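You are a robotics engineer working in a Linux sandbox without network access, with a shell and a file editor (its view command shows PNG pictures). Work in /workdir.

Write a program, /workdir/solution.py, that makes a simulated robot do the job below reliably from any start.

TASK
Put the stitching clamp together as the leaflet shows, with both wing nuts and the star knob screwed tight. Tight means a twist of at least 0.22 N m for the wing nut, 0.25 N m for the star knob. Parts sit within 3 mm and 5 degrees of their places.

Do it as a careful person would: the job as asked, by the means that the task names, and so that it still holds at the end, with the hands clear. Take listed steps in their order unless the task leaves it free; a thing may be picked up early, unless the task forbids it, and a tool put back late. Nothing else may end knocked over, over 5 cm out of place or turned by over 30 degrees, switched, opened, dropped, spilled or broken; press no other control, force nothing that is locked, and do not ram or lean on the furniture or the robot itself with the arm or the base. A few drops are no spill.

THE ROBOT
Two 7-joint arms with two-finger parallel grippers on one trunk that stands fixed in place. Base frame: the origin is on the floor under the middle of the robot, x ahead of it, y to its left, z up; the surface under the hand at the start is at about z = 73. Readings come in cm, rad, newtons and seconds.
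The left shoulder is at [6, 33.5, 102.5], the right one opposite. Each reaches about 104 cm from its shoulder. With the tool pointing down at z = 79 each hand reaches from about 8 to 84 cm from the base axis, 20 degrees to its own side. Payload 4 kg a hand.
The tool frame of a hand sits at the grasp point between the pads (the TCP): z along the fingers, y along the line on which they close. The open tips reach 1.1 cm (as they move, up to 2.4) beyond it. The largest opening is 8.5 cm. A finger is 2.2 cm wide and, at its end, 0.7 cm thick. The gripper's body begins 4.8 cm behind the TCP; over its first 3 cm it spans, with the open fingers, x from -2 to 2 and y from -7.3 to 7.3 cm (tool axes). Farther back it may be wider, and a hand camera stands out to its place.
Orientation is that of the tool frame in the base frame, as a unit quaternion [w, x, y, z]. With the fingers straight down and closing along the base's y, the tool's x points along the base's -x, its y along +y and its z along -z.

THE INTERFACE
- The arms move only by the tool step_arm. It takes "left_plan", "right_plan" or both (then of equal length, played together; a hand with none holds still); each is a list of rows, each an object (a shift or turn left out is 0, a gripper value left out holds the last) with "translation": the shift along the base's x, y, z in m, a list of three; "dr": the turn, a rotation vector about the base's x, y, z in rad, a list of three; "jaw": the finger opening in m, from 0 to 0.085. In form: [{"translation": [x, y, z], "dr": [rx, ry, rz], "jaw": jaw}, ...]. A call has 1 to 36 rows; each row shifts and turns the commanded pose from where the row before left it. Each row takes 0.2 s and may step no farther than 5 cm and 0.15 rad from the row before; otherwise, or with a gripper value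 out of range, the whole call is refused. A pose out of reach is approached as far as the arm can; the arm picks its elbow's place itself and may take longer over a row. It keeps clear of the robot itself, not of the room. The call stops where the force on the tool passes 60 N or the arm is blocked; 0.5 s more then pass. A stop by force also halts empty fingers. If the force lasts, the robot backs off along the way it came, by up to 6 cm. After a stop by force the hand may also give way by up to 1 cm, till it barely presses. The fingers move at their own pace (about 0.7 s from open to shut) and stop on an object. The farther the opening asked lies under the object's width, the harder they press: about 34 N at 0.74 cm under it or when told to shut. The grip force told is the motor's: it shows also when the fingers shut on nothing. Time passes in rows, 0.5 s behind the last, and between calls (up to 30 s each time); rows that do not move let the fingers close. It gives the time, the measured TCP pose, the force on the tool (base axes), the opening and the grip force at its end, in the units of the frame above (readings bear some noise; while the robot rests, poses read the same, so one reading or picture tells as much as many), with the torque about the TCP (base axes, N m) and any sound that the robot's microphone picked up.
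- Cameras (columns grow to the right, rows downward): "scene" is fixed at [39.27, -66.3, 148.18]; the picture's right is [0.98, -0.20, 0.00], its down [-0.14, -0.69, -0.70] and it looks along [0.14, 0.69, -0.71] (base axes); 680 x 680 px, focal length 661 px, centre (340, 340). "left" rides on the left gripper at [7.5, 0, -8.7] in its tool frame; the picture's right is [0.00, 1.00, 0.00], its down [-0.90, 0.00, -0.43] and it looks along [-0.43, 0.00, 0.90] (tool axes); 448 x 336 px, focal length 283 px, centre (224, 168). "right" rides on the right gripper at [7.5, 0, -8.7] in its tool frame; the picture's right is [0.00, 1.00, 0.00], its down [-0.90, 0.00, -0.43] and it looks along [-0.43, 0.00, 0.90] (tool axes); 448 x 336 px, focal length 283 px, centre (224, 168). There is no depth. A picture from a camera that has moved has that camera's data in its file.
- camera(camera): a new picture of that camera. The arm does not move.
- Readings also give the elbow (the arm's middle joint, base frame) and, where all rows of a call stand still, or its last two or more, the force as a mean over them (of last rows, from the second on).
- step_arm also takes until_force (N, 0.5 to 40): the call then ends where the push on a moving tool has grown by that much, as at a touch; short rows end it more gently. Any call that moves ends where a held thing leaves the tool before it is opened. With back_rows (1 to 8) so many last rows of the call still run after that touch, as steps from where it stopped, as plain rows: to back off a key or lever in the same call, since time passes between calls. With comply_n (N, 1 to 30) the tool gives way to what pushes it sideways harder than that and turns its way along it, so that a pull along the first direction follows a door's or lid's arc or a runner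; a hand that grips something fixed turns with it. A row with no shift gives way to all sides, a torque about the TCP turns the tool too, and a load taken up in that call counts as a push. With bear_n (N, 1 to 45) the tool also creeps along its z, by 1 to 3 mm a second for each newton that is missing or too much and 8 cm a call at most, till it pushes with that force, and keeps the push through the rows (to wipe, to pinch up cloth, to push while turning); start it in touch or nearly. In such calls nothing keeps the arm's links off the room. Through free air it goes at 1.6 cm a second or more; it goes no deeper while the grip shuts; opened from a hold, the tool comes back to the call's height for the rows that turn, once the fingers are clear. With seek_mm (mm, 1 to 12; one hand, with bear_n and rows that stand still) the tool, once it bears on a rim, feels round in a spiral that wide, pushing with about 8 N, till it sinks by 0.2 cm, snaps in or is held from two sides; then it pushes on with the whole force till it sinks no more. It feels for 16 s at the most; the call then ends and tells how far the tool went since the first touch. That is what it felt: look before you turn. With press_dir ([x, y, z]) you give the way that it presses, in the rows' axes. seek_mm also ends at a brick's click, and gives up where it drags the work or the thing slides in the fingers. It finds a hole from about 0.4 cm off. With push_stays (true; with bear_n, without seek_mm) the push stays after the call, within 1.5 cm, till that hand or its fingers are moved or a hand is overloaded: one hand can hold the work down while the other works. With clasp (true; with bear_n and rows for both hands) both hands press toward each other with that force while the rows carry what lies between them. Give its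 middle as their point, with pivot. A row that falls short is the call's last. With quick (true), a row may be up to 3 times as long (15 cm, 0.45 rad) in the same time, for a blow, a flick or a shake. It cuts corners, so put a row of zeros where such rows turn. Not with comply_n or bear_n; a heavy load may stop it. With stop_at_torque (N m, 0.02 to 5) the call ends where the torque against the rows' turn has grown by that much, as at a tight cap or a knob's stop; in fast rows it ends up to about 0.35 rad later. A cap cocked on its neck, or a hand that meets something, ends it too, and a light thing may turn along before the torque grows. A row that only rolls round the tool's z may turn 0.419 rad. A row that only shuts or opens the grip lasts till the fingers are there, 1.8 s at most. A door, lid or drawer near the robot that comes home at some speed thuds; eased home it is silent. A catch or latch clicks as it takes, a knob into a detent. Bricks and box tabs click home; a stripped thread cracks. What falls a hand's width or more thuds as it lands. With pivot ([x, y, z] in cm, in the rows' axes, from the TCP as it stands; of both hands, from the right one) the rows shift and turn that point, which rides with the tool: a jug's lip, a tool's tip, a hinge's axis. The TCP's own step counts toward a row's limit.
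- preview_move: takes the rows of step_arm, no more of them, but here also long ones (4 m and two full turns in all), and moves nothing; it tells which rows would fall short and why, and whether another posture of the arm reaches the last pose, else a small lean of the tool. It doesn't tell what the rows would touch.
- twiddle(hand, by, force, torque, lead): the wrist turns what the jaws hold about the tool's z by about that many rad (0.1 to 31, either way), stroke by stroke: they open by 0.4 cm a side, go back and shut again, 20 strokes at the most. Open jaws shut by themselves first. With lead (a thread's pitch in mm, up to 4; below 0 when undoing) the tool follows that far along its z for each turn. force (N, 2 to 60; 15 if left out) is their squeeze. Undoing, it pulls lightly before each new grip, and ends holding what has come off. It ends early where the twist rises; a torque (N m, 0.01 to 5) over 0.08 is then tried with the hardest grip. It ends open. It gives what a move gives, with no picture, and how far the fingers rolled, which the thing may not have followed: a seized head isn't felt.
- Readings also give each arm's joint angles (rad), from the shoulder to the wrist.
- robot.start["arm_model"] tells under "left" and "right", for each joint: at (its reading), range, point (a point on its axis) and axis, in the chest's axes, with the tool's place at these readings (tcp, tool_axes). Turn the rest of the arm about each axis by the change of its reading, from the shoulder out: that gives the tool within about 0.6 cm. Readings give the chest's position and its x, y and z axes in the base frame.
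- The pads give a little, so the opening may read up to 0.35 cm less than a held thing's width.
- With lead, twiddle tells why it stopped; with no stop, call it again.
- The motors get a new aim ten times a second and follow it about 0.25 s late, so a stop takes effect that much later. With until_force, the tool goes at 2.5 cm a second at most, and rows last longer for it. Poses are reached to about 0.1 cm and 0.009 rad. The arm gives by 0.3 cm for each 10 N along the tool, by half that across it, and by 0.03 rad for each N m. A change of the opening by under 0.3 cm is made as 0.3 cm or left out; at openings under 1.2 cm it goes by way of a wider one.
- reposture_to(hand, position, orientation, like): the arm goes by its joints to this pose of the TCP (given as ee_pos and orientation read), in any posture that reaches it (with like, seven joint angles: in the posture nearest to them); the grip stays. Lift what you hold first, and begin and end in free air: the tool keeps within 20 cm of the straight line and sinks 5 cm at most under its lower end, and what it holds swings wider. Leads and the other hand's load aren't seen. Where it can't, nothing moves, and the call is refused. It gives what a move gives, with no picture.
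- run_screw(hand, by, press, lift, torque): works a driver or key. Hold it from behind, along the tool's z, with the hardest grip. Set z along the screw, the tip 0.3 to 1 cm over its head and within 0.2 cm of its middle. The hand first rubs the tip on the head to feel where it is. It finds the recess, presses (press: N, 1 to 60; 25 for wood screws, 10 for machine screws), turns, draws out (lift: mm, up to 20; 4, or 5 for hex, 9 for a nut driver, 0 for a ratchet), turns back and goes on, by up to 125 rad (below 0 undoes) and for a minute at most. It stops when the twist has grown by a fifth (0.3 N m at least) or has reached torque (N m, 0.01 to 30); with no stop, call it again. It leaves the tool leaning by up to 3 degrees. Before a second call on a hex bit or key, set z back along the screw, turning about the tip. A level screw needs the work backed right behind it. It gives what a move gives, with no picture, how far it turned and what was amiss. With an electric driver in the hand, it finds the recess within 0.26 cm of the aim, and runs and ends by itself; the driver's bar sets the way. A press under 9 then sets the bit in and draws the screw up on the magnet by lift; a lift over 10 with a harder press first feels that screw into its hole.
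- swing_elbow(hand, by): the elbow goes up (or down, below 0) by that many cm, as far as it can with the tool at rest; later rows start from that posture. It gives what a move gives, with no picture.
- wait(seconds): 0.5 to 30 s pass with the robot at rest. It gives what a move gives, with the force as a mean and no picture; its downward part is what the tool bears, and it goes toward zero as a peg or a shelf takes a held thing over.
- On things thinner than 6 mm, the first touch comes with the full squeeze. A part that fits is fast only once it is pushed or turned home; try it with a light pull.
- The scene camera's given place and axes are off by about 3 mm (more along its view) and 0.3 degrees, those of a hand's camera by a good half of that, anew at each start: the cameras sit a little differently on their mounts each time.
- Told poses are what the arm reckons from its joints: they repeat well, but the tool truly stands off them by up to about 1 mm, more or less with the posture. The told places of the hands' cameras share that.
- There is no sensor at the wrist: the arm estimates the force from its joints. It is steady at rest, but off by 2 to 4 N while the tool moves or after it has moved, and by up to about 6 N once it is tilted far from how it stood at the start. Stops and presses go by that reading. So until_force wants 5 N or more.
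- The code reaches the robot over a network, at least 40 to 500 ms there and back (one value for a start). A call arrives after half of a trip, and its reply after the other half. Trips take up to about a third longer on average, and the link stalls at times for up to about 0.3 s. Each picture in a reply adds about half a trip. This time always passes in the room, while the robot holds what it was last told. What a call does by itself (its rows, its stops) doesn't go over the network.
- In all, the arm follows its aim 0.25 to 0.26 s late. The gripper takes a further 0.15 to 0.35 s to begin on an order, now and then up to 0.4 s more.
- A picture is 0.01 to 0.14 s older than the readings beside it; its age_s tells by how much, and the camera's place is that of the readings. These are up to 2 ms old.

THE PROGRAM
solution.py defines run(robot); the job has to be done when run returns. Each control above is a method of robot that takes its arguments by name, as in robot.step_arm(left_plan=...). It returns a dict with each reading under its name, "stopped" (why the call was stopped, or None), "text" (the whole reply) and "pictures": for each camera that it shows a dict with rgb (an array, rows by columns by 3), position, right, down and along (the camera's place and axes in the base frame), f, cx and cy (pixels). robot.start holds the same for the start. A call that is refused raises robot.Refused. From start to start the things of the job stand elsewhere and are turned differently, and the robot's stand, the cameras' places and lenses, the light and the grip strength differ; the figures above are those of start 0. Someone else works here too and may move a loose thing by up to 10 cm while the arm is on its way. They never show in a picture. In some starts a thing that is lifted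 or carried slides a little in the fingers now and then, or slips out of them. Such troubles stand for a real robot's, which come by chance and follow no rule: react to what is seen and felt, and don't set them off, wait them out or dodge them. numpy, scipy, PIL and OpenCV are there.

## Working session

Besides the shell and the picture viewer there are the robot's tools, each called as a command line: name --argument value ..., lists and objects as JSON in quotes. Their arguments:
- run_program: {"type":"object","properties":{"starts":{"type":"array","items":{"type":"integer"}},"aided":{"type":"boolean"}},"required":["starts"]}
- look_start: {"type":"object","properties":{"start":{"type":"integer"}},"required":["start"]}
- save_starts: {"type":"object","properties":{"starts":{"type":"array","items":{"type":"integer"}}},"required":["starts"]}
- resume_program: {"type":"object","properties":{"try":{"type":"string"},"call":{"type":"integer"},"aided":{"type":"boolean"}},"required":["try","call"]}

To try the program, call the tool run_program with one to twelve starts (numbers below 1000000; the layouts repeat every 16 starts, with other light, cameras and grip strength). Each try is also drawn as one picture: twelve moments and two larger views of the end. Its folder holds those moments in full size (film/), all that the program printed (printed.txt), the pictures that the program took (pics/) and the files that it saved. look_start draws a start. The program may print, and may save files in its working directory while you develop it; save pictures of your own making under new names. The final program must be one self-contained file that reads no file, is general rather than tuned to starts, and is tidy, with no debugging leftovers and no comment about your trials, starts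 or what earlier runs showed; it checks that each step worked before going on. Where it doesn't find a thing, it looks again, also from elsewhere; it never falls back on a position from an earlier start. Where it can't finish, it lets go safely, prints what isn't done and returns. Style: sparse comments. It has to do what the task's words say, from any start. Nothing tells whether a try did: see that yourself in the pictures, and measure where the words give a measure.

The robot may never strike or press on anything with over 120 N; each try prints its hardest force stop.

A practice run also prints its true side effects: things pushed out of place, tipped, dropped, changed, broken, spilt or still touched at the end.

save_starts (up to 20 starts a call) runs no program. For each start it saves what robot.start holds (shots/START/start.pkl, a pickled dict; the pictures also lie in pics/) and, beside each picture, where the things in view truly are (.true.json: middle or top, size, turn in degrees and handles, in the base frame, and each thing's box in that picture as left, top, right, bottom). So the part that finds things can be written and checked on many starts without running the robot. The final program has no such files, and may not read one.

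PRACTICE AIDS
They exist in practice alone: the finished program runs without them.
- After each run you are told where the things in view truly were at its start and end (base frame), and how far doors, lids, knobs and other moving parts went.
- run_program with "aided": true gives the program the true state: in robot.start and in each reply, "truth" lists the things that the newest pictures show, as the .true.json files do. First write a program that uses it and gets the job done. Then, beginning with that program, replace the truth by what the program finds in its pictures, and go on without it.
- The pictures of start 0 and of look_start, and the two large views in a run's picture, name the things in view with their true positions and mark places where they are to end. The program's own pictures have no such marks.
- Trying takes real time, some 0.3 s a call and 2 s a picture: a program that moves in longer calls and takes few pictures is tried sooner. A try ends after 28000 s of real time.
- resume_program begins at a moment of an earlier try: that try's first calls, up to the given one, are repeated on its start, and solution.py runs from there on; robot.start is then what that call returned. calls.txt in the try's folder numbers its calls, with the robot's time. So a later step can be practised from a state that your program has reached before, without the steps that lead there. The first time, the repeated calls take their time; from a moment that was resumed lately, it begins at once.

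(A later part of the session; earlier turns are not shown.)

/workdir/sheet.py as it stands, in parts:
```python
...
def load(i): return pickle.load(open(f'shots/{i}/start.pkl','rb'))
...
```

run_program --starts '[60,61,62,63,64,65,66,67,68,69,70,71]'

```text
start 60: the program ran to its end; ended at 1826 s after 804 calls; force stops 0; side effects: none; picture: runs/035_start60/film.png
truly, at the start (base frame, cm): bolted clamp jaw middle [64.3, -10.3, 78.6], turned 94.0 degrees; spacer block middle [66.3, 26.2, 76.0], turned 139.0 degrees; leather shim middle [52.0, 22.1, 75.5], turned -90.0 degrees; jaw pad middle [43.0, 22.1, 75.5], turned -90.0 degrees; clamp spring middle [39.8, -15.4, 76.2], turned 144.0 degrees; drilled clamp jaw middle [45.5, -4.4, 77.0], turned -90.0 degrees; clamp washer middle [43.0, -26.4, 75.4], turned -90.0 degrees; clamp washer middle [43.0, -31.9, 75.4], turned -90.0 degrees; clamp washer middle [43.0, -37.4, 75.4], turned -90.0 degrees; wing nut middle [54.5, -24.7, 75.5], turned 17.0 degrees; wing nut middle [56.8, -41.2, 74.0], turned 163.0 degrees; star knob middle [36.0, -27.7, 74.5], turned -103.0 degrees; stitching clamp work board middle [52.5, -5.4, 74.9], turned -90.0 degrees; stitching clamp leaflet middle [82.5, -9.6, 86.3], turned -96.0 degrees
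truly, at the end (base frame, cm): bolted clamp jaw middle [64.9, -10.7, 78.6], turned 92.0 degrees; spacer block middle [65.2, -18.3, 77.8], turned 91.0 degrees; leather shim middle [65.2, -18.3, 79.5], turned -89.0 degrees; jaw pad middle [64.6, 4.3, 77.7], turned 2.0 degrees; drilled clamp jaw middle [64.8, -9.0, 79.8], turned 92.0 degrees; clamp washer middle [65.0, -15.0, 81.6], turned 43.0 degrees; clamp washer middle [65.3, -21.5, 81.6], turned 41.0 degrees; wing nut middle [65.1, -15.0, 82.7], turned -25.0 degrees; wing nut middle [65.3, -21.5, 82.7], turned 153.0 degrees; star knob middle [64.8, -6.0, 82.9], turned -72.0 degrees
star knob: no camera can be brought near
star knob: no camera can be brought near
star knob: no camera can be brought near
star knob: no camera can be brought near
star knob: no camera can be brought near
star knob: no camera can be brought near
Not done: star knob

start 61: the program ran to its end; ended at 4160 s after 1938 calls; force stops 0; side effects: none; picture: runs/035_start61/film.png
truly, at the start (base frame, cm): bolted clamp jaw middle [50.8, 10.3, 78.6], turned -93.0 degrees; spacer block middle [61.9, 42.7, 76.0], turned -100.0 degrees; leather shim middle [47.5, 37.2, 75.5], turned -93.0 degrees; jaw pad middle [38.5, 37.6, 75.5], turned -93.0 degrees; clamp spring middle [44.1, -7.5, 76.2], turned 161.0 degrees; drilled clamp jaw middle [39.8, 11.0, 77.0], turned -93.0 degrees; clamp washer middle [36.3, -10.9, 75.4], turned -93.0 degrees; clamp washer middle [36.1, -16.4, 75.4], turned -93.0 degrees; clamp washer middle [35.8, -21.9, 75.4], turned -93.0 degrees; wing nut middle [59.8, -13.1, 75.5], turned 9.0 degrees; wing nut middle [31.9, -4.6, 75.5], turned 83.0 degrees; star knob middle [61.4, -25.6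, 74.8], turned 125.0 degrees; stitching clamp work board middle [46.8, 9.7, 74.9], turned -93.0 degrees; stitching clamp leaflet middle [77.9, 11.1, 86.3], turned -81.0 degrees
truly, at the end (base frame, cm): bolted clamp jaw middle [50.9, 10.5, 78.6], turned -93.0 degrees; spacer block middle [51.4, 18.0, 77.8], turned -93.0 degrees; leather shim middle [51.4, 18.0, 79.5], turned -93.0 degrees; jaw pad middle [50.1, -4.5, 77.7], turned -2.0 degrees; drilled clamp jaw middle [50.9, 8.7, 79.8], turned -93.0 degrees; clamp washer middle [51.5, 21.2, 81.6], turned -33.0 degrees; clamp washer middle [51.2, 14.8, 81.6], turned 11.0 degrees; clamp washer middle [50.6, 5.8, 81.6], turned 51.0 degrees; wing nut middle [51.1, 14.7, 82.7], turned 110.0 degrees; wing nut middle [51.5, 21.2, 82.7], turned 144.0 degrees; star knob middle [61.4, -25.6, 74.8], turned 125.0 degrees
spacer: the spacer slipped out of the fingers
drilled jaw: the drilled jaw isn't where it was
drilled jaw: the bolted jaw isn't where it was
drilled jaw: the drilled jaw isn't where it was
drilled jaw: the bolted jaw isn't where it was
drilled jaw: the bolted jaw isn't where it was
washer: the left arm didn't get through
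washer: the washer slipped out of the fingers
washer: the washer slipped out of the fingers
washer: the washer slipped out of the fingers
star knob: the star knob isn't found
star knob: the bolted jaw isn't where it was
star knob: the bolted jaw isn't where it was
star knob: the star knob isn't found
star knob: the bolted jaw isn't where it was
star knob: the bolted jaw isn't where it was
Not done: star knob

start 62: the program ran to its end; ended at 1048 s after 522 calls; force stops 0; side effects: none; picture: runs/035_start62/film.png
truly, at the start (base frame, cm): bolted clamp jaw middle [51.0, 2.7, 78.6], turned -89.0 degrees; spacer block middle [60.2, 33.1, 76.0], turned -135.0 degrees; leather shim middle [46.2, 29.4, 75.5], turned -89.0 degrees; jaw pad middle [37.2, 29.3, 75.5], turned -89.0 degrees; clamp spring middle [51.5, -29.2, 76.2], turned -30.0 degrees; drilled clamp jaw middle [40.0, 2.8, 77.0], turned -89.0 degrees; clamp washer middle [37.8, -19.2, 75.4], turned -89.0 degrees; clamp washer middle [37.8, -24.7, 75.4], turned -89.0 degrees; clamp washer middle [37.9, -30.2, 75.4], turned -89.0 degrees; wing nut middle [58.7, -2.3, 75.5], turned 110.0 degrees; wing nut middle [49.4, -19.9, 75.5], turned -116.0 degrees; star knob middle [61.9, -32.5, 75.7], turned -168.0 degrees; stitching clamp work board middle [47.0, 1.9, 74.9], turned -89.0 degrees; stitching clamp leaflet middle [77.0, -2.8, 86.3], turned -85.0 degrees
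truly, at the end (base frame, cm): bolted clamp jaw middle [51.2, 2.4, 78.6], turned -90.0 degrees; spacer block middle [51.4, 9.8, 77.8], turned 90.0 degrees; leather shim middle [51.3, 9.8, 79.5], turned -90.0 degrees; drilled clamp jaw middle [51.2, 0.6, 79.8], turned -90.0 degrees; clamp washer middle [51.2, -2.4, 81.6], turned 29.0 degrees; clamp washer middle [51.3, 13.1, 81.6], turned 0.0 degrees; clamp washer middle [51.2, 6.6, 81.6], turned -1.0 degrees; wing nut middle [51.3, 6.6, 82.7], turned 122.0 degrees; wing nut middle [51.3, 13.1, 82.7], turned -179.0 degrees; star knob middle [51.2, -2.4, 82.9], turned 137.0 degrees

start 63: the program ran to its end; ended at 1175 s after 557 calls; force stops 0; side effects: none; picture: runs/035_start63/film.png
truly, at the start (base frame, cm): bolted clamp jaw middle [64.7, 0.2, 78.6], turned 90.0 degrees; spacer block middle [54.6, 8.2, 76.0], turned 90.0 degrees; leather shim middle [50.5, 26.7, 75.5], turned -88.0 degrees; jaw pad middle [41.5, 26.4, 75.5], turned -88.0 degrees; clamp spring middle [60.4, -26.4, 76.2], turned -20.0 degrees; drilled clamp jaw middle [44.7, 0.0, 77.0], turned -88.0 degrees; clamp washer middle [42.8, -22.0, 75.4], turned -88.0 degrees; clamp washer middle [43.0, -27.5, 75.4], turned -88.0 degrees; clamp washer middle [43.1, -33.0, 75.4], turned -88.0 degrees; wing nut middle [56.9, -10.1, 75.5], turned 164.0 degrees; wing nut middle [48.4, -32.8, 75.5], turned 145.0 degrees; star knob middle [60.6, -32.8, 75.7], turned -47.0 degrees; stitching clamp work board middle [51.8, -0.8, 74.9], turned -88.0 degrees; stitching clamp leaflet middle [80.0, -9.0, 86.3], turned -88.0 degrees
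truly, at the end (base frame, cm): bolted clamp jaw middle [65.1, 0.3, 78.6], turned 89.0 degrees; spacer block middle [65.1, -7.2, 77.8], turned -91.0 degrees; leather shim middle [65.1, -7.2, 79.5], turned -91.0 degrees; jaw pad middle [65.5, 15.2, 77.7], turned -1.0 degrees; drilled clamp jaw middle [65.1, 1.9, 79.8], turned 89.0 degrees; clamp washer middle [65.1, -4.0, 81.6], turned 7.0 degrees; clamp washer middle [64.9, -10.5, 81.6], turned -147.0 degrees; wing nut middle [65.1, -4.0, 82.7], turned 149.0 degrees; wing nut middle [64.9, -10.5, 82.7], turned 143.0 degrees; star knob middle [65.2, 5.0, 82.9], turned -111.0 degrees

start 64: the program ran to its end; ended at 1164 s after 568 calls; force stops 0; side effects: none; picture: runs/035_start64/film.png
truly, at the start (base frame, cm): bolted clamp jaw middle [60.4, 2.7, 78.6], turned -89.0 degrees; spacer block middle [68.7, 33.4, 76.0], turned 36.0 degrees; leather shim middle [55.3, 29.3, 75.5], turned -89.0 degrees; jaw pad middle [46.3, 29.1, 75.5], turned -89.0 degrees; clamp spring middle [70.8, -26.6, 76.2], turned -157.0 degrees; drilled clamp jaw middle [49.4, 2.7, 77.0], turned -89.0 degrees; clamp washer middle [47.4, -19.3, 75.4], turned -89.0 degrees; clamp washer middle [47.5, -24.8, 75.4], turned -89.0 degrees; clamp washer middle [47.6, -30.3, 75.4], turned -89.0 degrees; wing nut middle [66.3, 3.7, 75.5], turned -67.0 degrees; wing nut middle [53.0, -26.1, 75.5], turned 17.0 degrees; star knob middle [62.7, -28.5, 75.7], turned -55.0 degrees; stitching clamp work board middle [56.4, 1.9, 74.9], turned -89.0 degrees
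truly, at the end (base frame, cm): bolted clamp jaw middle [60.5, 2.7, 78.6], turned -91.0 degrees; spacer block middle [60.7, 10.2, 77.8], turned -91.0 degrees; leather shim middle [60.7, 10.2, 79.5], turned -91.0 degrees; jaw pad middle [60.2, -12.3, 77.7], turned -1.0 degrees; drilled clamp jaw middle [60.5, 1.0, 79.8], turned -91.0 degrees; clamp washer middle [60.7, 13.5, 81.6], turned 30.0 degrees; clamp washer middle [60.6, 7.0, 81.6], turned 2.0 degrees; clamp washer middle [60.4, -2.0, 81.6], turned -150.0 degrees; wing nut middle [60.6, 7.0, 82.7], turned -70.0 degrees; wing nut middle [60.7, 13.5, 82.7], turned 117.0 degrees; star knob middle [60.4, -2.0, 82.9], turned 122.0 degrees

start 65: the program ran to its end; ended at 1077 s after 565 calls; force stops 0; side effects: none; picture: runs/035_start65/film.png
truly, at the start (base frame, cm): bolted clamp jaw middle [51.9, 4.8, 78.6], turned -91.0 degrees; spacer block middle [56.7, 31.5, 76.0], turned -89.0 degrees; leather shim middle [47.7, 31.7, 75.5], turned -91.0 degrees; jaw pad middle [38.7, 31.8, 75.5], turned -91.0 degrees; clamp spring middle [35.5, -2.3, 76.2], turned -135.0 degrees; drilled clamp jaw middle [40.9, 5.2, 77.0], turned -91.0 degrees; clamp washer middle [38.1, -16.7, 75.4], turned -91.0 degrees; clamp washer middle [38.0, -22.2, 75.4], turned -91.0 degrees; clamp washer middle [37.9, -27.7, 75.4], turned -91.0 degrees; wing nut middle [43.2, -25.0, 75.5], turned -136.0 degrees; wing nut middle [47.2, 1.9, 75.5], turned 88.0 degrees; star knob middle [53.6, -33.4, 74.4], turned 167.0 degrees; stitching clamp leaflet middle [76.7, -3.2, 86.3], turned -90.0 degrees; stitching clamp work board middle [47.9, 4.1, 74.9], turned -91.0 degrees
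truly, at the end (base frame, cm): bolted clamp jaw middle [52.2, 4.6, 78.6], turned -92.0 degrees; spacer block middle [52.6, 12.0, 77.8], turned -92.0 degrees; leather shim middle [52.6, 12.0, 79.5], turned 88.0 degrees; jaw pad middle [51.7, -10.4, 77.7], turned -2.0 degrees; drilled clamp jaw middle [52.2, 2.9, 79.8], turned -92.0 degrees; clamp washer middle [52.7, 15.3, 81.6], turned 167.0 degrees; clamp washer middle [52.4, 8.8, 81.6], turned -17.0 degrees; clamp washer middle [52.1, -0.1, 81.6], turned -5.0 degrees; wing nut middle [52.6, 15.3, 82.7], turned -68.0 degrees; wing nut middle [52.4, 8.8, 82.7], turned 114.0 degrees; star knob middle [52.0, -0.1, 82.9], turned 128.0 degrees

start 66: the program ran to its end; ended at 1241 s after 562 calls; force stops 0; side effects: none; picture: runs/035_start66/film.png
truly, at the start (base frame, cm): bolted clamp jaw middle [46.5, 0.3, 78.6], turned -90.0 degrees; spacer block middle [55.1, 31.3, 76.0], turned 157.0 degrees; leather shim middle [42.0, 27.1, 75.5], turned -90.0 degrees; jaw pad middle [33.0, 27.1, 75.5], turned -90.0 degrees; clamp spring middle [47.7, -22.8, 76.2], turned -34.0 degrees; drilled clamp jaw middle [35.5, 0.6, 77.0], turned -90.0 degrees; clamp washer middle [33.0, -21.4, 75.4], turned -90.0 degrees; clamp washer middle [33.0, -26.9, 75.4], turned -90.0 degrees; clamp washer middle [33.0, -32.4, 75.4], turned -90.0 degrees; wing nut middle [40.9, -28.2, 75.5], turned -97.0 degrees; wing nut middle [29.9, -36.8, 74.0], turned 169.0 degrees; star knob middle [55.6, -24.8, 75.7], turned 30.0 degrees; stitching clamp work board middle [42.5, -0.4, 74.9], turned -90.0 degrees; stitching clamp leaflet middle [72.5, -2.9, 86.3], turned -93.0 degrees
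truly, at the end (base frame, cm): bolted clamp jaw middle [46.3, 0.2, 78.6], turned -91.0 degrees; spacer block middle [46.4, 7.7, 77.8], turned 89.0 degrees; leather shim middle [46.4, 7.7, 79.5], turned 89.0 degrees; drilled clamp jaw middle [46.2, -1.5, 79.8], turned -91.0 degrees; clamp washer middle [46.5, 11.0, 81.6], turned -21.0 degrees; clamp washer middle [46.3, 4.5, 81.6], turned 85.0 degrees; clamp washer middle [46.2, -4.5, 81.6], turned -29.0 degrees; wing nut middle [46.3, 4.5, 82.7], turned 179.0 degrees; wing nut middle [46.4, 11.0, 82.7], turned 115.0 degrees; star knob middle [46.2, -4.5, 82.9], turned 9.0 degrees
jaw pad: the jaw pad slipped out of the fingers

start 67: the program ran to its end; ended at 1151 s after 588 calls; force stops 0; side effects: none; picture: runs/035_start67/film.png
truly, at the start (base frame, cm): bolted clamp jaw middle [53.6, 4.7, 78.6], turned 91.0 degrees; spacer block middle [67.6, 40.2, 75.6], turned -105.0 degrees; leather shim middle [50.5, 34.1, 75.5], turned -90.0 degrees; jaw pad middle [41.5, 34.1, 75.5], turned -90.0 degrees; clamp spring middle [54.9, -25.4, 76.2], turned -90.0 degrees; drilled clamp jaw middle [44.1, 7.6, 77.0], turned -90.0 degrees; clamp washer middle [41.7, -14.4, 75.4], turned -90.0 degrees; clamp washer middle [41.7, -19.9, 75.4], turned -90.0 degrees; clamp washer middle [41.7, -25.4, 75.4], turned -90.0 degrees; wing nut middle [66.0, -19.0, 75.5], turned 10.0 degrees; wing nut middle [64.4, 2.6, 75.5], turned -169.0 degrees; star knob middle [48.9, -25.3, 75.7], turned -37.0 degrees; stitching clamp work board middle [51.1, 6.6, 74.9], turned -90.0 degrees; stitching clamp leaflet middle [84.1, 5.6, 86.3], turned -93.0 degrees
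truly, at the end (base frame, cm): bolted clamp jaw middle [49.3, 5.4, 78.6], turned 84.0 degrees; spacer block middle [48.6, -2.0, 77.8], turned 84.0 degrees; leather shim middle [48.6, -2.0, 79.5], turned 84.0 degrees; jaw pad middle [51.0, 20.4, 77.7], turned -6.0 degrees; drilled clamp jaw middle [49.5, 7.1, 79.8], turned 84.0 degrees; clamp washer middle [48.1, -5.3, 81.6], turned -7.0 degrees; clamp washer middle [48.9, 1.2, 81.6], turned 49.0 degrees; wing nut middle [48.2, -5.2, 82.7], turned 173.0 degrees; wing nut middle [48.9, 1.2, 82.7], turned 118.0 degrees; star knob middle [49.9, 10.2, 82.9], turned -95.0 degrees
wing nut: the bolted jaw isn't where it was

start 68: the program ran to its end; ended at 1166 s after 544 calls; force stops 0; side effects: none; picture: runs/035_start68/film.png
truly, at the start (base frame, cm): bolted clamp jaw middle [51.4, 6.3, 78.6], turned -91.0 degrees; spacer block middle [59.9, 34.2, 76.0], turned -76.0 degrees; leather shim middle [47.3, 33.1, 75.5], turned -91.0 degrees; jaw pad middle [38.3, 33.3, 75.5], turned -91.0 degrees; clamp spring middle [33.4, -22.8, 76.2], turned -3.0 degrees; drilled clamp jaw middle [40.4, 6.8, 77.0], turned -91.0 degrees; clamp washer middle [37.5, -15.2, 75.4], turned -91.0 degrees; clamp washer middle [37.4, -20.7, 75.4], turned -91.0 degrees; clamp washer middle [37.3, -26.2, 75.4], turned -91.0 degrees; wing nut middle [43.1, -25.5, 75.5], turned -18.0 degrees; wing nut middle [32.3, -8.3, 75.5], turned -146.0 degrees; star knob middle [59.3, -5.7, 75.7], turned 109.0 degrees; stitching clamp work board middle [47.3, 5.6, 74.9], turned -91.0 degrees; stitching clamp leaflet middle [77.9, -1.8, 86.3], turned -91.0 degrees
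truly, at the end (base frame, cm): bolted clamp jaw middle [51.8, 6.2, 78.6], turned -93.0 degrees; spacer block middle [52.3, 13.6, 77.8], turned -94.0 degrees; leather shim middle [52.3, 13.6, 79.5], turned 86.0 degrees; drilled clamp jaw middle [51.6, 4.3, 79.8], turned -93.0 degrees; clamp washer middle [52.4, 16.9, 81.6], turned 26.0 degrees; clamp washer middle [51.5, 1.5, 81.6], turned 25.0 degrees; clamp washer middle [52.0, 10.4, 81.6], turned -4.0 degrees; wing nut middle [52.0, 10.4, 82.7], turned -4.0 degrees; wing nut middle [52.4, 16.9, 82.7], turned 117.0 degrees; star knob middle [51.5, 1.4, 82.9], turned 10.0 degrees
spacer: the spacer has been moved

start 69: the program ran to its end; ended at 1059 s after 552 calls; force stops 0; side effects: none; picture: runs/035_start69/film.png
truly, at the start (base frame, cm): bolted clamp jaw middle [51.5, -4.8, 78.6], turned -89.0 degrees; spacer block middle [57.4, 24.6, 76.0], turned -6.0 degrees; leather shim middle [46.5, 21.9, 75.5], turned -89.0 degrees; jaw pad middle [37.5, 21.7, 75.5], turned -89.0 degrees; clamp spring middle [60.9, -9.7, 76.2], turned 135.0 degrees; drilled clamp jaw middle [40.5, -4.7, 77.0], turned -89.0 degrees; clamp washer middle [38.5, -26.8, 75.4], turned -89.0 degrees; clamp washer middle [38.6, -32.3, 75.4], turned -89.0 degrees; clamp washer middle [38.7, -37.8, 75.4], turned -89.0 degrees; wing nut middle [31.3, -6.4, 74.2], turned -150.0 degrees; wing nut middle [61.2, -21.7, 75.5], turned -116.0 degrees; star knob middle [47.4, -32.3, 75.7], turned 102.0 degrees; stitching clamp work board middle [47.5, -5.6, 74.9], turned -89.0 degrees; stitching clamp leaflet middle [75.4, -6.6, 86.3], turned -90.0 degrees
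truly, at the end (base frame, cm): bolted clamp jaw middle [51.8, -4.8, 78.6], turned -90.0 degrees; spacer block middle [51.9, 2.7, 77.8], turned -90.0 degrees; leather shim middle [51.9, 2.7, 79.5], turned 90.0 degrees; drilled clamp jaw middle [51.7, -6.6, 79.8], turned -90.0 degrees; clamp washer middle [51.9, -0.5, 81.6], turned 2.0 degrees; clamp washer middle [51.8, 5.9, 81.6], turned 28.0 degrees; clamp washer middle [51.8, -9.5, 81.6], turned -149.0 degrees; wing nut middle [51.8, -0.5, 82.7], turned -47.0 degrees; wing nut middle [51.8, 6.0, 82.7], turned -173.0 degrees; star knob middle [51.8, -9.5, 82.9], turned 129.0 degrees

start 70: the program ran to its end; ended at 1341 s after 638 calls; force stops 0; side effects: none; picture: runs/035_start70/film.png
truly, at the start (base frame, cm): bolted clamp jaw middle [46.5, 10.4, 78.6], turned -90.0 degrees; spacer block middle [59.6, 39.5, 75.3], turned 88.0 degrees; leather shim middle [42.0, 37.1, 75.5], turned -90.0 degrees; jaw pad middle [33.0, 37.1, 75.5], turned -90.0 degrees; clamp spring middle [37.7, -22.5, 76.2], turned -48.0 degrees; drilled clamp jaw middle [35.5, 10.6, 77.0], turned -90.0 degrees; clamp washer middle [33.0, -11.4, 75.4], turned -90.0 degrees; clamp washer middle [33.0, -16.9, 75.4], turned -90.0 degrees; clamp washer middle [33.0, -22.4, 75.4], turned -90.0 degrees; wing nut middle [24.6, 4.1, 73.6], turned -64.0 degrees; wing nut middle [39.3, -26.3, 74.0], turned -4.0 degrees; star knob middle [48.7, -21.2, 75.7], turned -134.0 degrees; stitching clamp work board middle [42.5, 9.6, 74.9], turned -90.0 degrees; stitching clamp leaflet middle [71.9, 1.0, 86.3], turned -94.0 degrees
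truly, at the end (base frame, cm): bolted clamp jaw middle [46.6, 10.5, 78.6], turned -91.0 degrees; spacer block middle [46.7, 18.0, 77.8], turned 89.0 degrees; leather shim middle [46.7, 18.0, 79.5], turned -91.0 degrees; drilled clamp jaw middle [46.5, 8.7, 79.8], turned -91.0 degrees; clamp washer middle [46.6, 14.7, 81.6], turned 54.0 degrees; clamp washer middle [46.4, 5.7, 81.6], turned 14.0 degrees; clamp washer middle [46.8, 21.2, 81.6], turned 29.0 degrees; wing nut middle [46.6, 14.8, 82.7], turned -57.0 degrees; wing nut middle [46.8, 21.3, 82.7], turned -59.0 degrees; star knob middle [46.5, 5.8, 82.9], turned 129.0 degrees

start 71: the program ran to its end; ended at 1296 s after 642 calls; force stops 0; side effects: none; picture: runs/035_start71/film.png
truly, at the start (base frame, cm): bolted clamp jaw middle [50.7, 4.6, 78.6], turned -89.0 degrees; spacer block middle [58.9, 38.2, 76.0], turned -109.0 degrees; leather shim middle [45.8, 31.3, 75.5], turned -89.0 degrees; jaw pad middle [36.8, 31.1, 75.5], turned -89.0 degrees; clamp spring middle [51.1, -28.6, 76.2], turned 14.0 degrees; drilled clamp jaw middle [39.7, 4.7, 77.0], turned -89.0 degrees; clamp washer middle [37.6, -17.4, 75.4], turned -89.0 degrees; clamp washer middle [37.7, -22.9, 75.4], turned -89.0 degrees; clamp washer middle [37.8, -28.4, 75.4], turned -89.0 degrees; wing nut middle [53.0, -20.2, 75.5], turned 42.0 degrees; wing nut middle [58.4, -4.9, 75.5], turned -28.0 degrees; star knob middle [57.9, -13.7, 75.7], turned 26.0 degrees; stitching clamp work board middle [46.7, 3.8, 74.9], turned -89.0 degrees; stitching clamp leaflet middle [75.9, 6.2, 86.3], turned -88.0 degrees
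truly, at the end (base frame, cm): bolted clamp jaw middle [50.8, 4.6, 78.6], turned -91.0 degrees; spacer block middle [51.0, 12.2, 77.8], turned 89.0 degrees; leather shim middle [51.0, 12.2, 79.5], turned 89.0 degrees; jaw pad middle [50.6, -10.4, 77.7], turned -1.0 degrees; clamp spring middle [50.7, -0.2, 78.0], turned 3.0 degrees; drilled clamp jaw middle [50.9, 2.8, 79.8], turned -91.0 degrees; clamp washer middle [50.7, -0.2, 81.6], turned 0.0 degrees; clamp washer middle [51.0, 8.8, 81.6], turned 11.0 degrees; clamp washer middle [51.1, 15.3, 81.6], turned 30.0 degrees; wing nut middle [51.1, 15.4, 82.7], turned -3.0 degrees; wing nut middle [50.9, 8.9, 82.7], turned -88.0 degrees; star knob middle [50.7, -0.1, 82.9], turned -28.0 degrees
jaw pad: the jaw pad slipped out of the fingers
```

View /workdir/runs/035_start61/film.png

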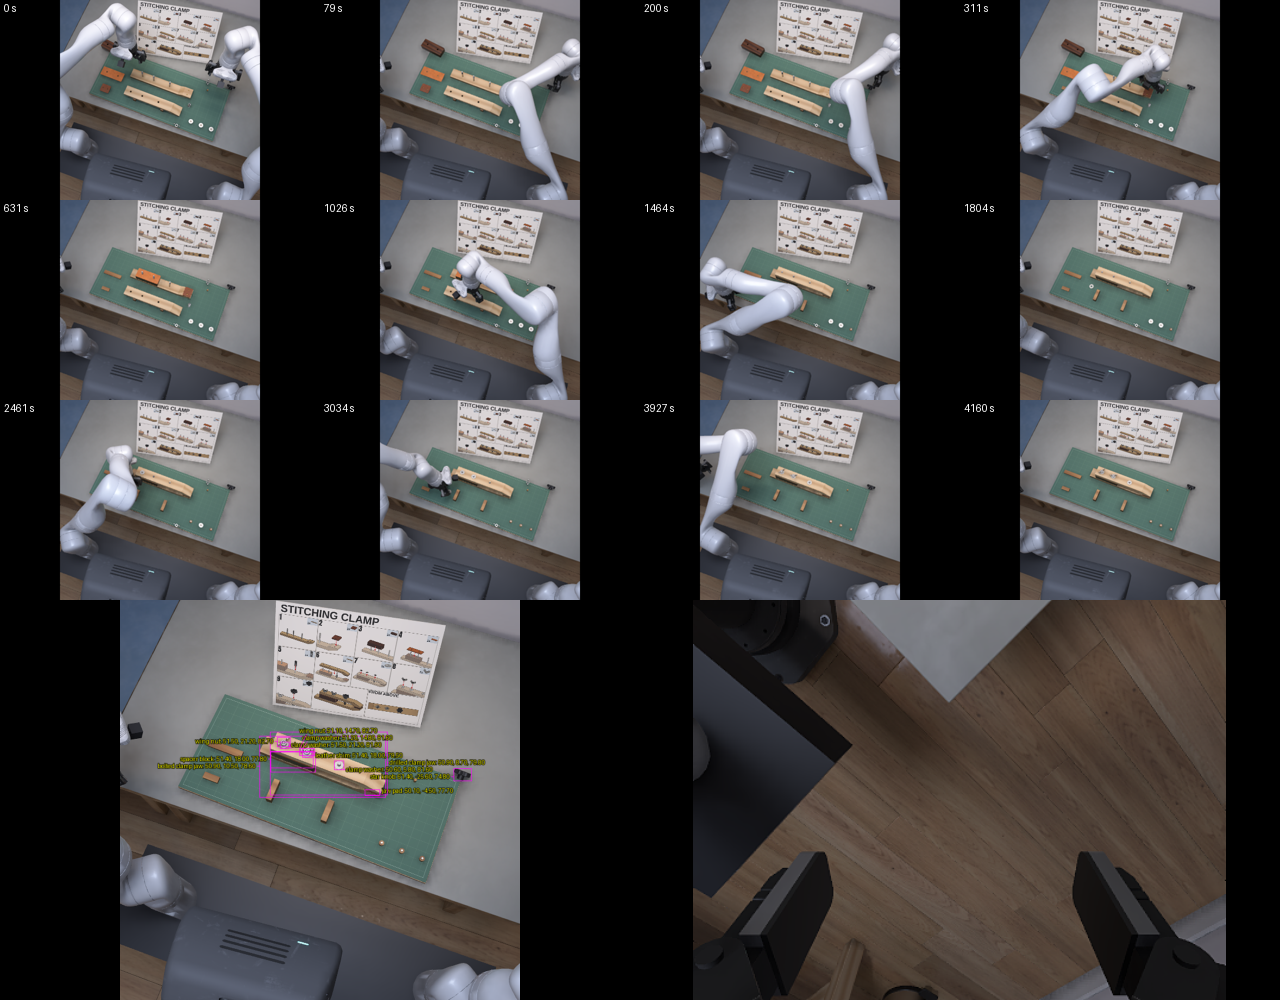

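View /workdir/runs/035_start60/film.png

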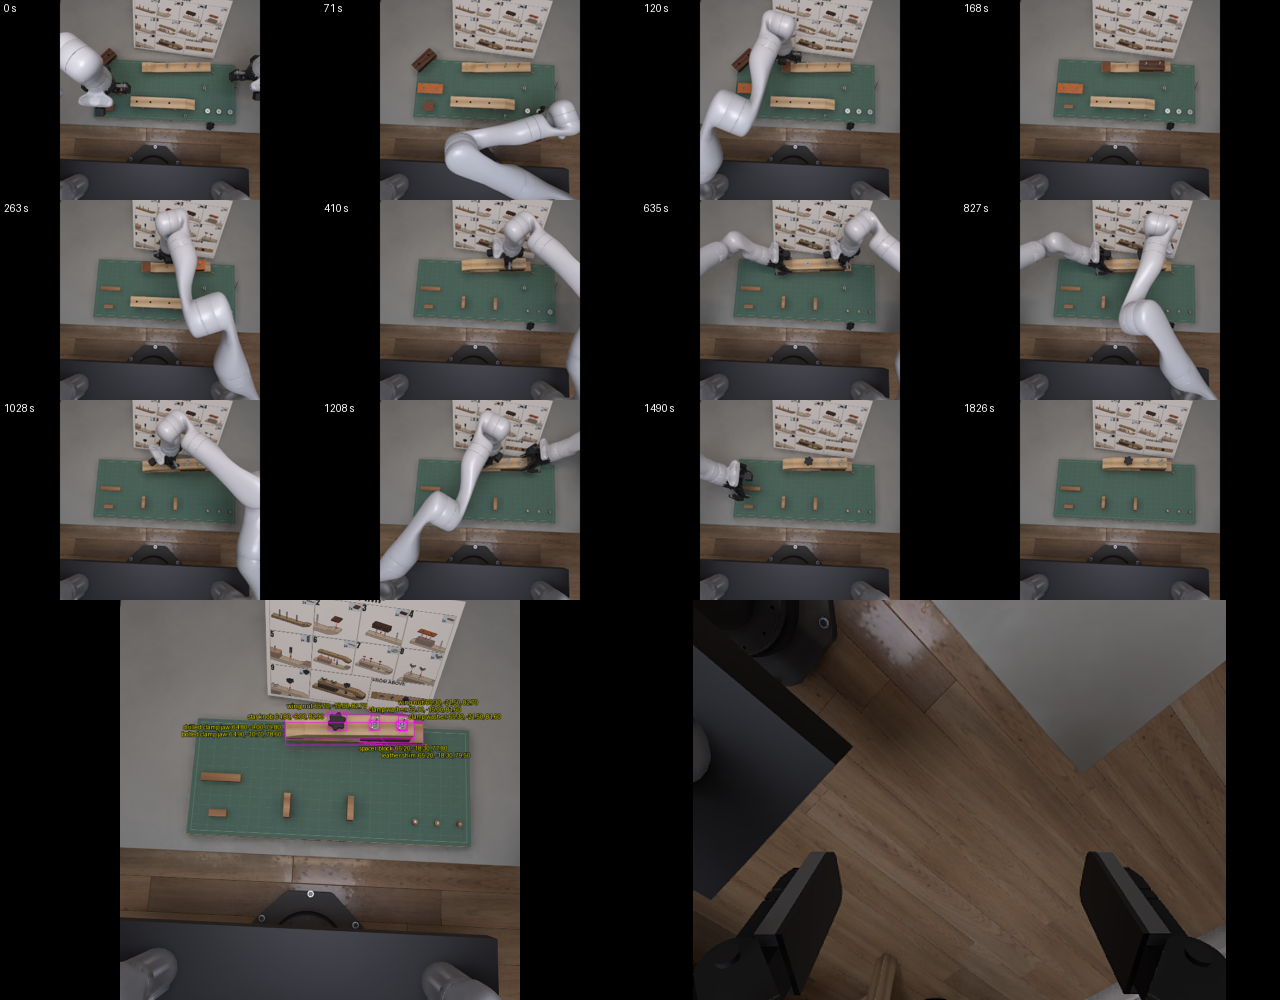

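```bash
cd /workdir/runs; ls 035_start60 035_start60/film; ls 035_start60/pics | wc -l; tail -n 5 035_start6[017]/printed.txt; cat /workdir/mont.py
```

```text
035_start60:
calls.txt
film
film.png
pics
printed.txt
solution.py

035_start60/film:
00_0s.png
01_71s.png
02_120s.png
03_168s.png
04_263s.png
05_410s.png
06_635s.png
07_827s.png
08_1028s.png
09_1208s.png
10_1490s.png
11_1826s.png
364
==> 035_start60/printed.txt <==
star knob: no camera can be brought near
star knob: no camera can be brought near
star knob: no camera can be brought near
star knob: no camera can be brought near
Not done: star knob

==> 035_start61/printed.txt <==
star knob: the bolted jaw isn't where it was
star knob: the star knob isn't found
star knob: the bolted jaw isn't where it was
star knob: the bolted jaw isn't where it was
Not done: star knob

==> 035_start67/printed.txt <==
wing nut: the bolted jaw isn't where it was
import sys,numpy as np,cv2
def mont(files,out,cols=2,scale=2):
    ims=[cv2.resize(cv2.imread(f),None,fx=scale,fy=scale,interpolation=cv2.INTER_CUBIC) for f in files]
    H=max(i.shape[0] for i in ims);W=max(i.shape[1] for i in ims)
    rows=(len(ims)+cols-1)//cols
    M=np.zeros((rows*H,cols*W,3),np.uint8)
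    for k,(im,f) in enumerate(zip(ims,files)):
        cv2.putText(im,f.split('/')[-1],(5,15),0,0.5,(0,255,255),1)
        M[k//cols*H:k//cols*H+im.shape[0],k%cols*W:k%cols*W+im.shape[1]]=im
    cv2.imwrite(out,M)
if __name__=='__main__':
    mont(sys.argv[4:],sys.argv[1],int(sys.argv[2]),float(sys.argv[3]))
```

save_starts --starts '[60,61,67]'

```text
shots/60: start.pkl, pics/000_scene.true.json, pics/000_right.true.json, pics/000_left.true.json
shots/61: start.pkl, pics/000_scene.true.json, pics/000_right.true.json, pics/000_left.true.json
shots/67: start.pkl, pics/000_scene.true.json, pics/000_right.true.json, pics/000_left.true.json
```

```bash
cd /workdir/runs; python3 - <<'E'
import glob,json
for r,lo in (('035_start61',1480),('035_start60',520)):
    print(r)
    T={int(l.split()[0]):l.split()[1] for l in open(r+'/calls.txt') if l.split()[0].isdigit()}
    for f in sorted(glob.glob(r+'/pics/*.json'),key=lambda f:int(f.split('/')[-1].split('_')[0])):
        k=int(f.split('/')[-1].split('_')[0])
        if lo<=k<lo+(190 if '61' in r else 150):
            p=json.load(open(f)); print(f.split('/')[-1][:-5],T.get(k),[round(v) for v in p['position']],end=' | ')
    print()
E
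cat /workdir/dev/src/e_find.py
```

```text
035_start61
1480_left 3047.9 [49, 26, 94] | 1482_left 3052.1 [40, 33, 94] | 1485_left 3054.7 [32, 20, 86] | 1496_left 3068.2 [42, 18, 94] | 1498_left 3070.9 [47, 29, 94] | 1500_left 3075.2 [36, 33, 94] | 1503_left 3078.7 [45, 27, 90] | 1514_left 3095.2 [40, 32, 94] | 1516_left 3098.4 [48, 26, 94] | 1518_left 3102.7 [39, 18, 94] | 1521_left 3107.5 [43, 21, 90] | 1532_left 3129.4 [36, 19, 94] | 1534_left 3131.4 [48, 23, 94] | 1536_left 3133.9 [40, 33, 94] | 1540_left 3145.3 [43, 21, 90] | 1551_left 3170.6 [36, 19, 94] | 1553_left 3175.9 [47, 21, 94] | 1555_left 3178.5 [43, 33, 94] | 1558_left 3184.7 [43, 29, 90] | 1568_left 3227.2 [46, 3, 98] | 1570_left 3235.4 [54, 2, 98] | 1578_left 3267.7 [46, -1, 99] | 1580_left 3276.1 [58, 4, 99] | 1582_left 3278.4 [57, 16, 99] | 1584_left 3280.7 [53, 28, 99] | 1586_left 3283.3 [33, 5, 95] | 1588_left 3286.5 [39, -6, 95] | 1590_left 3289.2 [27, -11, 95] | 1593_left 3296.3 [31, -12, 90] | 1599_left 3308.9 [47, 26, 96] | 1601_left 3311.7 [55, 26, 96] | 1617_left 3354.1 [49, 14, 101] | 1619_left 3360.7 [59, 22, 101] | 1658_left 3440.1 [55, 15, 101] | 1660_left 3443.1 [56, 27, 101] | 1668_left 3471.1 [48, 8, 99] | 
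035_start60
524_left 1104.0 [46, 20, 95] | 526_left 1114.5 [53, 12, 95] | 528_left 1125.0 [45, 5, 95] | 533_right 1149.6 [49, 7, 90] | 539_right 1181.1 [58, -4, 97] | 541_right 1191.6 [65, 1, 97] | 553_right 1228.8 [65, 1, 97] | 555_right 1232.9 [58, -4, 97] | 569_left 1263.0 [54, -8, 102] | 572_left 1269.1 [65, 0, 102] | 622_left 1384.4 [50, 30, 104] | 624_left 1387.9 [57, 16, 104] | 626_left 1390.9 [50, 2, 104] | 628_left 1393.4 [50, 13, 118] | 633_right 1418.8 [50, -40, 104] | 635_right 1420.7 [57, -26, 104] | 637_right 1427.6 [49, -12, 104] | 639_right 1434.2 [49, -23, 118] | 641_right 1437.5 [61, 1, 102] | 643_right 1446.0 [72, -6, 102] | 649_left 1455.3 [54, -8, 102] | 651_left 1458.1 [65, 0, 102] | 


# ---------------------------------------------------------------- finding things

CELL = 0.25
BOARD = Shape(1.0).prism(rounded(69.8, 29.7, 0.1), -BOARD_THICKNESS, 0, rims=(0, 1), sides=0).done()
# what is fixed to the board, in its frame: the stands for the parts and a peg
FIXTURES = [box_corners(-11.3, -9.7, -10, -4, 0, 2.37), box_corners(4.2, 5.8, -10, -4, 0, 2.37),
            box_corners(-32.5, -22.5, -1.5, 0.5, 0, 0.75), box_corners(-29.7, -25.3, -10.4, -8.6, 0, 0.75),
            box_corners(23, 24, 9.6, 10.6, 0, 1.2),
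            *(box_corners(x - 0.5, x + 0.5, -10, -9, 0, 0.75) for x in (21, 26.5, 32))]
LEAFLET_WIDTH, LEAFLET_SIDE = 42.0, [(-0.9, 0), (12.4, 26.8), (14.5, 26.8), (19.5, 0)]
Sighting = namedtuple("Sighting", "T share evidence")
UNSEEN = Sighting(None, 0.0, -NEVER)


def plan_of(views, images, frame, xs, ys, z, covers=()):
    """The mean of the views' images at the given heights, the fainter the fewer views show a cell."""
    gx, gy = np.meshgrid(xs, ys)
    points = carry(frame, np.dstack([gx, gy, np.broadcast_to(z, gx.shape)]))
    total, count = np.zeros(gx.shape), np.zeros(gx.shape)
    for view, image in zip(views, images):
        pixels = view.project(points).astype(np.float32)
        seen = cv2.remap(view.uncovered(covers), pixels, None, cv2.INTER_NEAREST)
        total += seen * cv2.remap(image.astype(np.float32), pixels, None, cv2.INTER_LINEAR)
        count += seen
    return (total / (count + 0.2)).astype(np.float32)


def turned_plans(plan, xs, ys, yaws):
    """For each yaw: the plan resampled with its columns along that yaw, and the map from its cells to x, y."""
    n = int(math.hypot(len(xs), len(ys)))
    for yaw in yaws:
        R = turn(Z * yaw)[:2, :2]
        M = np.column_stack([R, np.array([len(xs), len(ys)]) / 2 - R @ [n / 2, n / 2]])
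        place = M * CELL + [[0, 0, xs[0]], [0, 0, ys[0]]]
        yield yaw, cv2.warpAffine(plan, M, (n, n), flags=cv2.INTER_LINEAR | cv2.WARP_INVERSE_MAP), place


def box_mean(plan, length, width):
    return cv2.blur(plan, (int(length / CELL) | 1, int(width / CELL) | 1))


def disc(radius):
    return cv2.getStructuringElement(cv2.MORPH_ELLIPSE, (2 * round(radius / CELL) + 1,) * 2)


def peaks(score, apart, count):
    for _ in range(count):
        _, best, _, at = cv2.minMaxLoc(score)
        cv2.circle(score, at, int(apart / CELL), 0, -1)
        yield best, at


def oblongs(plan, xs, ys, length, width, yaws, count):
    """The best places for a filled oblong with nothing round it: (score, x, y, yaw) each."""
    share, found, kept = length * width / ((length + 2) * (width + 2)), [], []
    for yaw, image, place in turned_plans(plan, xs, ys, yaws):
        inside = box_mean(image, length, width)
        score = inside - 0.7 * (box_mean(image, length + 2, width + 2) - share * inside) / (1 - share)
        found += [(best, *(place @ [*at, 1]), yaw) for best, at in peaks(score, 4, 2 * count) if best > 0.12]
    for one in sorted(found, reverse=True):
        gaps = [math.dist(one[1:3], other[1:3]) for other in kept]
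        rivals = sum(abs(math.cos(yaw) * (one[2] - y) - math.sin(yaw) * (one[1] - x)) < 3 for _, x, y, yaw in kept)
        if min(gaps, default=NEVER) > 4 and rivals < 3:
            kept.append(one)
    return kept[:count]


def find_board(views):
    """The board's pose, with x along it to the right, and the share of its outline that shows."""
    xs, ys = np.arange(10, 90, CELL), np.arange(-70, 70, CELL)
    plan = plan_of(views, [v.green for v in views], np.eye(4), xs, ys, BOARD_TOP)
    for _, x, y, yaw in oblongs(plan, xs, ys, 70, 30, np.radians(np.arange(-130, -49, 1.5)), 1):
        return fit(BOARD, flat_pose(x, y, BOARD_TOP, yaw), views, [1, 1, 0, 0, 0, 0.03], (8, 5, 3, 2, 1.5))
    return None, 0


def find_leaflet(views, board, covers):
    """The corners of the leaflet's stand, whose foot is the nearest long straight edge behind the board."""
    xs, ys = np.arange(-55, 55, CELL), np.arange(15.5, 40, CELL)
    images = [v.edges_along(v.camera[:3, :3].T @ board[:3, 0]) for v in views]
    plan, found = plan_of(views, images, board, xs, ys, -BOARD_THICKNESS, covers), []
    for yaw, image, place in turned_plans(plan, xs, ys, np.radians(np.arange(-20, 20.1, 0.5))):
        score = box_mean(image, LEAFLET_WIDTH, CELL)
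        for row in np.flatnonzero(score.max(1) > 0.17):
            found.append((score[row].max(), *(place @ [score[row].argmax(), row, 1]), yaw))
    if not found:
        return leaflet_at(board @ flat_pose(0, 17.5, -BOARD_THICKNESS, 0), 110)
    best = max(found)[0]
    nearest = min(one[2] for one in found if one[0] > 0.75 * best)
    _, x, y, yaw = max(one for one in found if one[2] < nearest + 0.6)
    return leaflet_at(board @ flat_pose(x, y, -BOARD_THICKNESS, yaw), LEAFLET_WIDTH + 3)


def leaflet_at(foot, width):
    return carry(foot, [(x, y, z) for x in (-width / 2, width / 2) for y, z in LEAFLET_SIDE])


def disc_mean(plan, radius):
    return cv2.filter2D(plan, -1, disc(radius) / np.float32(disc(radius).sum()))


def spots(views, frame, xs, ys, levels, covers):
    """Places where the pictures show something small and finely drawn or not green, and others with something dark."""
    busy = [v.busy() for v in views]
    tints = [np.moveaxis(v.tint, 2, 0) for v in views]
    dark = [np.clip((-0.1 - light) / 0.25, 0, 1) * (red > 0.15) * (yellow < 0.05) for red, yellow, light in tints]
    not_green = [np.clip((red - 0.05) / 0.15, 0, 1) for red, _, _ in tints]
    plan = plan_of(views, not_green, frame, xs, ys, levels[0] + 1.2, covers)
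    fine, blots = 1.2 * disc_mean(plan, 0.8) - 1.8 * disc_mean(plan, 2), 0
    for level in levels:
        fine = np.maximum(fine, plan_of(views, busy, frame, xs, ys, level + 0.7, covers))
        plan = plan_of(views, dark, frame, xs, ys, level + 1.9, covers)
        blots = np.maximum(blots, 1.6 * (disc_mean(plan, 1.5) - disc_mean(plan, 3.5)))
    heights = np.broadcast_to(levels[0], fine.shape)
    return [[carry(frame, [xs[i], ys[j], heights[j, i]]) for best, (i, j) in found if best > 0.3]
            for found in (peaks(fine, 1.9, 24), peaks(blots, 3, 7))]


def turns_for(part, heading, level):
    """The turns in which the part lies on level ground, or else the ones in which it may lean."""
    if part.face and part is not PAD:
        yaws = [heading + a + b for a in np.arange(0, part.period, PI) for b in (-0.06, 0, 0.06)]
        pitches, rolls = ((0,), (0,)) if level else (np.arange(-3, 4) * 0.14, np.arange(-7, 8) * PI / 14)
        return [turn(Z * y) @ turn(Y * p) @ turn(X * r) for y in yaws for p in pitches for r in rolls
                if abs(math.degrees(r)) < part.most_tilt + 1]
    if level:
        lying = [turn(Z * a) @ turn(Y * PI / 2) for a in np.arange(0, PI, 0.13) if part is SPRING]
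        return [turn(Z * a) for a in np.arange(0, part.period + 1e-3, 0.13)] + lying
    leans = [turn(tilt * np.array([math.cos(a), math.sin(a), 0]))
             for tilt in np.radians(np.arange(18, part.most_tilt + 1, 18))
             for a in np.linspace(0, 2 * PI, 1 + int(19 * math.sin(tilt)), endpoint=False)]
    return [lean @ turn(Z * a) for lean in leans for a in np.arange(0, part.period + 1e-3, 0.35)]


def freedom(part, T):
    """How a fit may move a part from this pose."""
    level = tilt_of(T) < 0.03 or part is SPRING and abs(tilt_of(T) - PI / 2) < 0.03
    return LEVEL if level else LEANING


def sighting(part, T, views, blockers=()):
    share, length = agreement(part.shape, T, views, blockers)
    share *= min(1, 2 * length / (1 + sum(view.outline(part.shape, T)[3].sum() for view in views)))
    share -= 0.05 * (freedom(part, T) is LEANING)
    return Sighting(T, share, (share - 0.3) * length * part.shape.step / len(views))


def recognise(part, views, place, board, heading=0.0, level=True, span=1.2, blockers=()):
    """The pose near a place, resting on the board, the table or the place's height, that fits the pictures best."""
    shape, height = part.shape, place[2] - board[2, 3]
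    views = sorted((v for v in views if v.shows(place)), key=lambda v: norm(v.camera[:3, 3] - place))[:4]
    if not views:
        return UNSEEN
    outside = (np.abs(carry(inverse(board), place)[:2]) - (35, 15)).max()
    overhang = span if level else norm(np.ptp(shape.hull, axis=0)) / 2
    grounds = [0] * bool(outside < span) + [-BOARD_THICKNESS] * bool(outside > -overhang)
    if part.stand and level and outside < 0:
        grounds.append(part.stand)
    steps, guesses = np.linspace(-span, span, 15), []
    for heights in [grounds] + [[height]] * bool(height > 1):
        offsets = place - Z * height + list(itertools.product(steps, steps, heights))
        for R in turns_for(part, heading, level):
            places = offsets - [*(R @ shape.middle)[:2], (shape.hull @ R[2]).min()]
            merit = sum(v.merits(shape, R, places, blockers) for v in views)
            guesses.append((merit.max(), pose(places[merit.argmax()], R)))
    guesses.sort(key=lambda guess: -guess[0])
    count, spread, reaches = (3, LEVEL, (4, 2.5, 2, 1.5)) if level else (30, LEANING, (6, 5, 4, 3, 2, 1.5))
    fits = [fit(shape, T, views, spread, reaches, blockers)[0] for _, T in guesses[:count]]
    found = [sighting(part, T, views, blockers) for T in fits if math.degrees(tilt_of(T)) < part.most_tilt + 10]
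    return max(found, key=lambda s: s.evidence, default=UNSEEN)


def identify(part, views, places, board, **how):
    """The best fit at any of the places: on level ground or, if that isn't convincing, leaning."""
    def best(level):
        found = [recognise(part, views, T[:3, 3], board, yaw_of(T), level, **how) for T in places]
        return max(found, key=lambda s: s.evidence, default=UNSEEN)

    plain = best(True)
    return max(plain, best(False), key=lambda s: s.share) if plain.share < 0.68 and part.most_tilt else plain


def certainty(part, found, views, blockers):
    """A washer's outline also fits corners and straight edges, but only in part and not from every side."""
    if part is not WASHER or found.T is None:
        return found.share
    shares, lengths = np.transpose([agreement(part.shape, found.T, [view], blockers) for view in views])
    return min([found.share, *shares[lengths > 10]]) * min(1, lengths.mean() / 43)


def right_way_round(T, views, blockers):
    """End for end, the drilled jaw's sides and two of its holes fit the pictures too."""
    def share(guess):
        T, _ = fit(shape, guess, views, LEANING, blockers=blockers)
        return agreement(shape, T, aligned(views, shape, T, blockers), blockers)[0]

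    shape = DRILLED_JAW.shape
    return max([T, *(turned(T, carry(T, x * X), PI * Z) for x in (0, -1.5))], key=share)


def shows_colour(view, part, T):
    points = carry(T, list(itertools.product(np.linspace(-1.8, 1.8, 5), (-1.4, -0.8, 0.8, 1.4), (0.4,))))
    tints = [view.tint[tuple(np.rint(view.project(p)[::-1]).astype(int))] for p in points if view.shows(p)]
    return bool(tints) and (np.median(tints, 0)[:2] > np.subtract(part.face.colour[:2], (0.07, 0.1))).all()


def find_large(part, views, board, covers, above=0.0, slant=0.0):
    """Looks for a part by its colour, which is deeper on a slanting face, then fits its shape."""
    xs, ys, plan = np.arange(-55, 55, CELL), np.arange(-19, 34, CELL), 0
    for colour, _, _, height in (part.face, *part.bears):
        colour = colour + slant * np.array([0.17, 0.24, -0.4])
        images = [np.exp(-0.5 * (((v.tint - colour) / (0.1, 0.1 + 0.05 * slant, 0.45)) ** 2).sum(2)) for v in views]
        plan = np.maximum(plan, plan_of(views, images, board, xs, ys, above + height, covers))
    _, length, width, _ = part.face
    yaws = np.radians(np.arange(0, 180, 1.5 if length > 20 else 5))
    found = oblongs(plan, xs, ys, length, width, yaws, 6 if length > 20 else 3)
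    places = [board @ flat_pose(x, y, above, yaw) for _, x, y, yaw in found]
    return identify(part, views, places, board, span=2.0)
```

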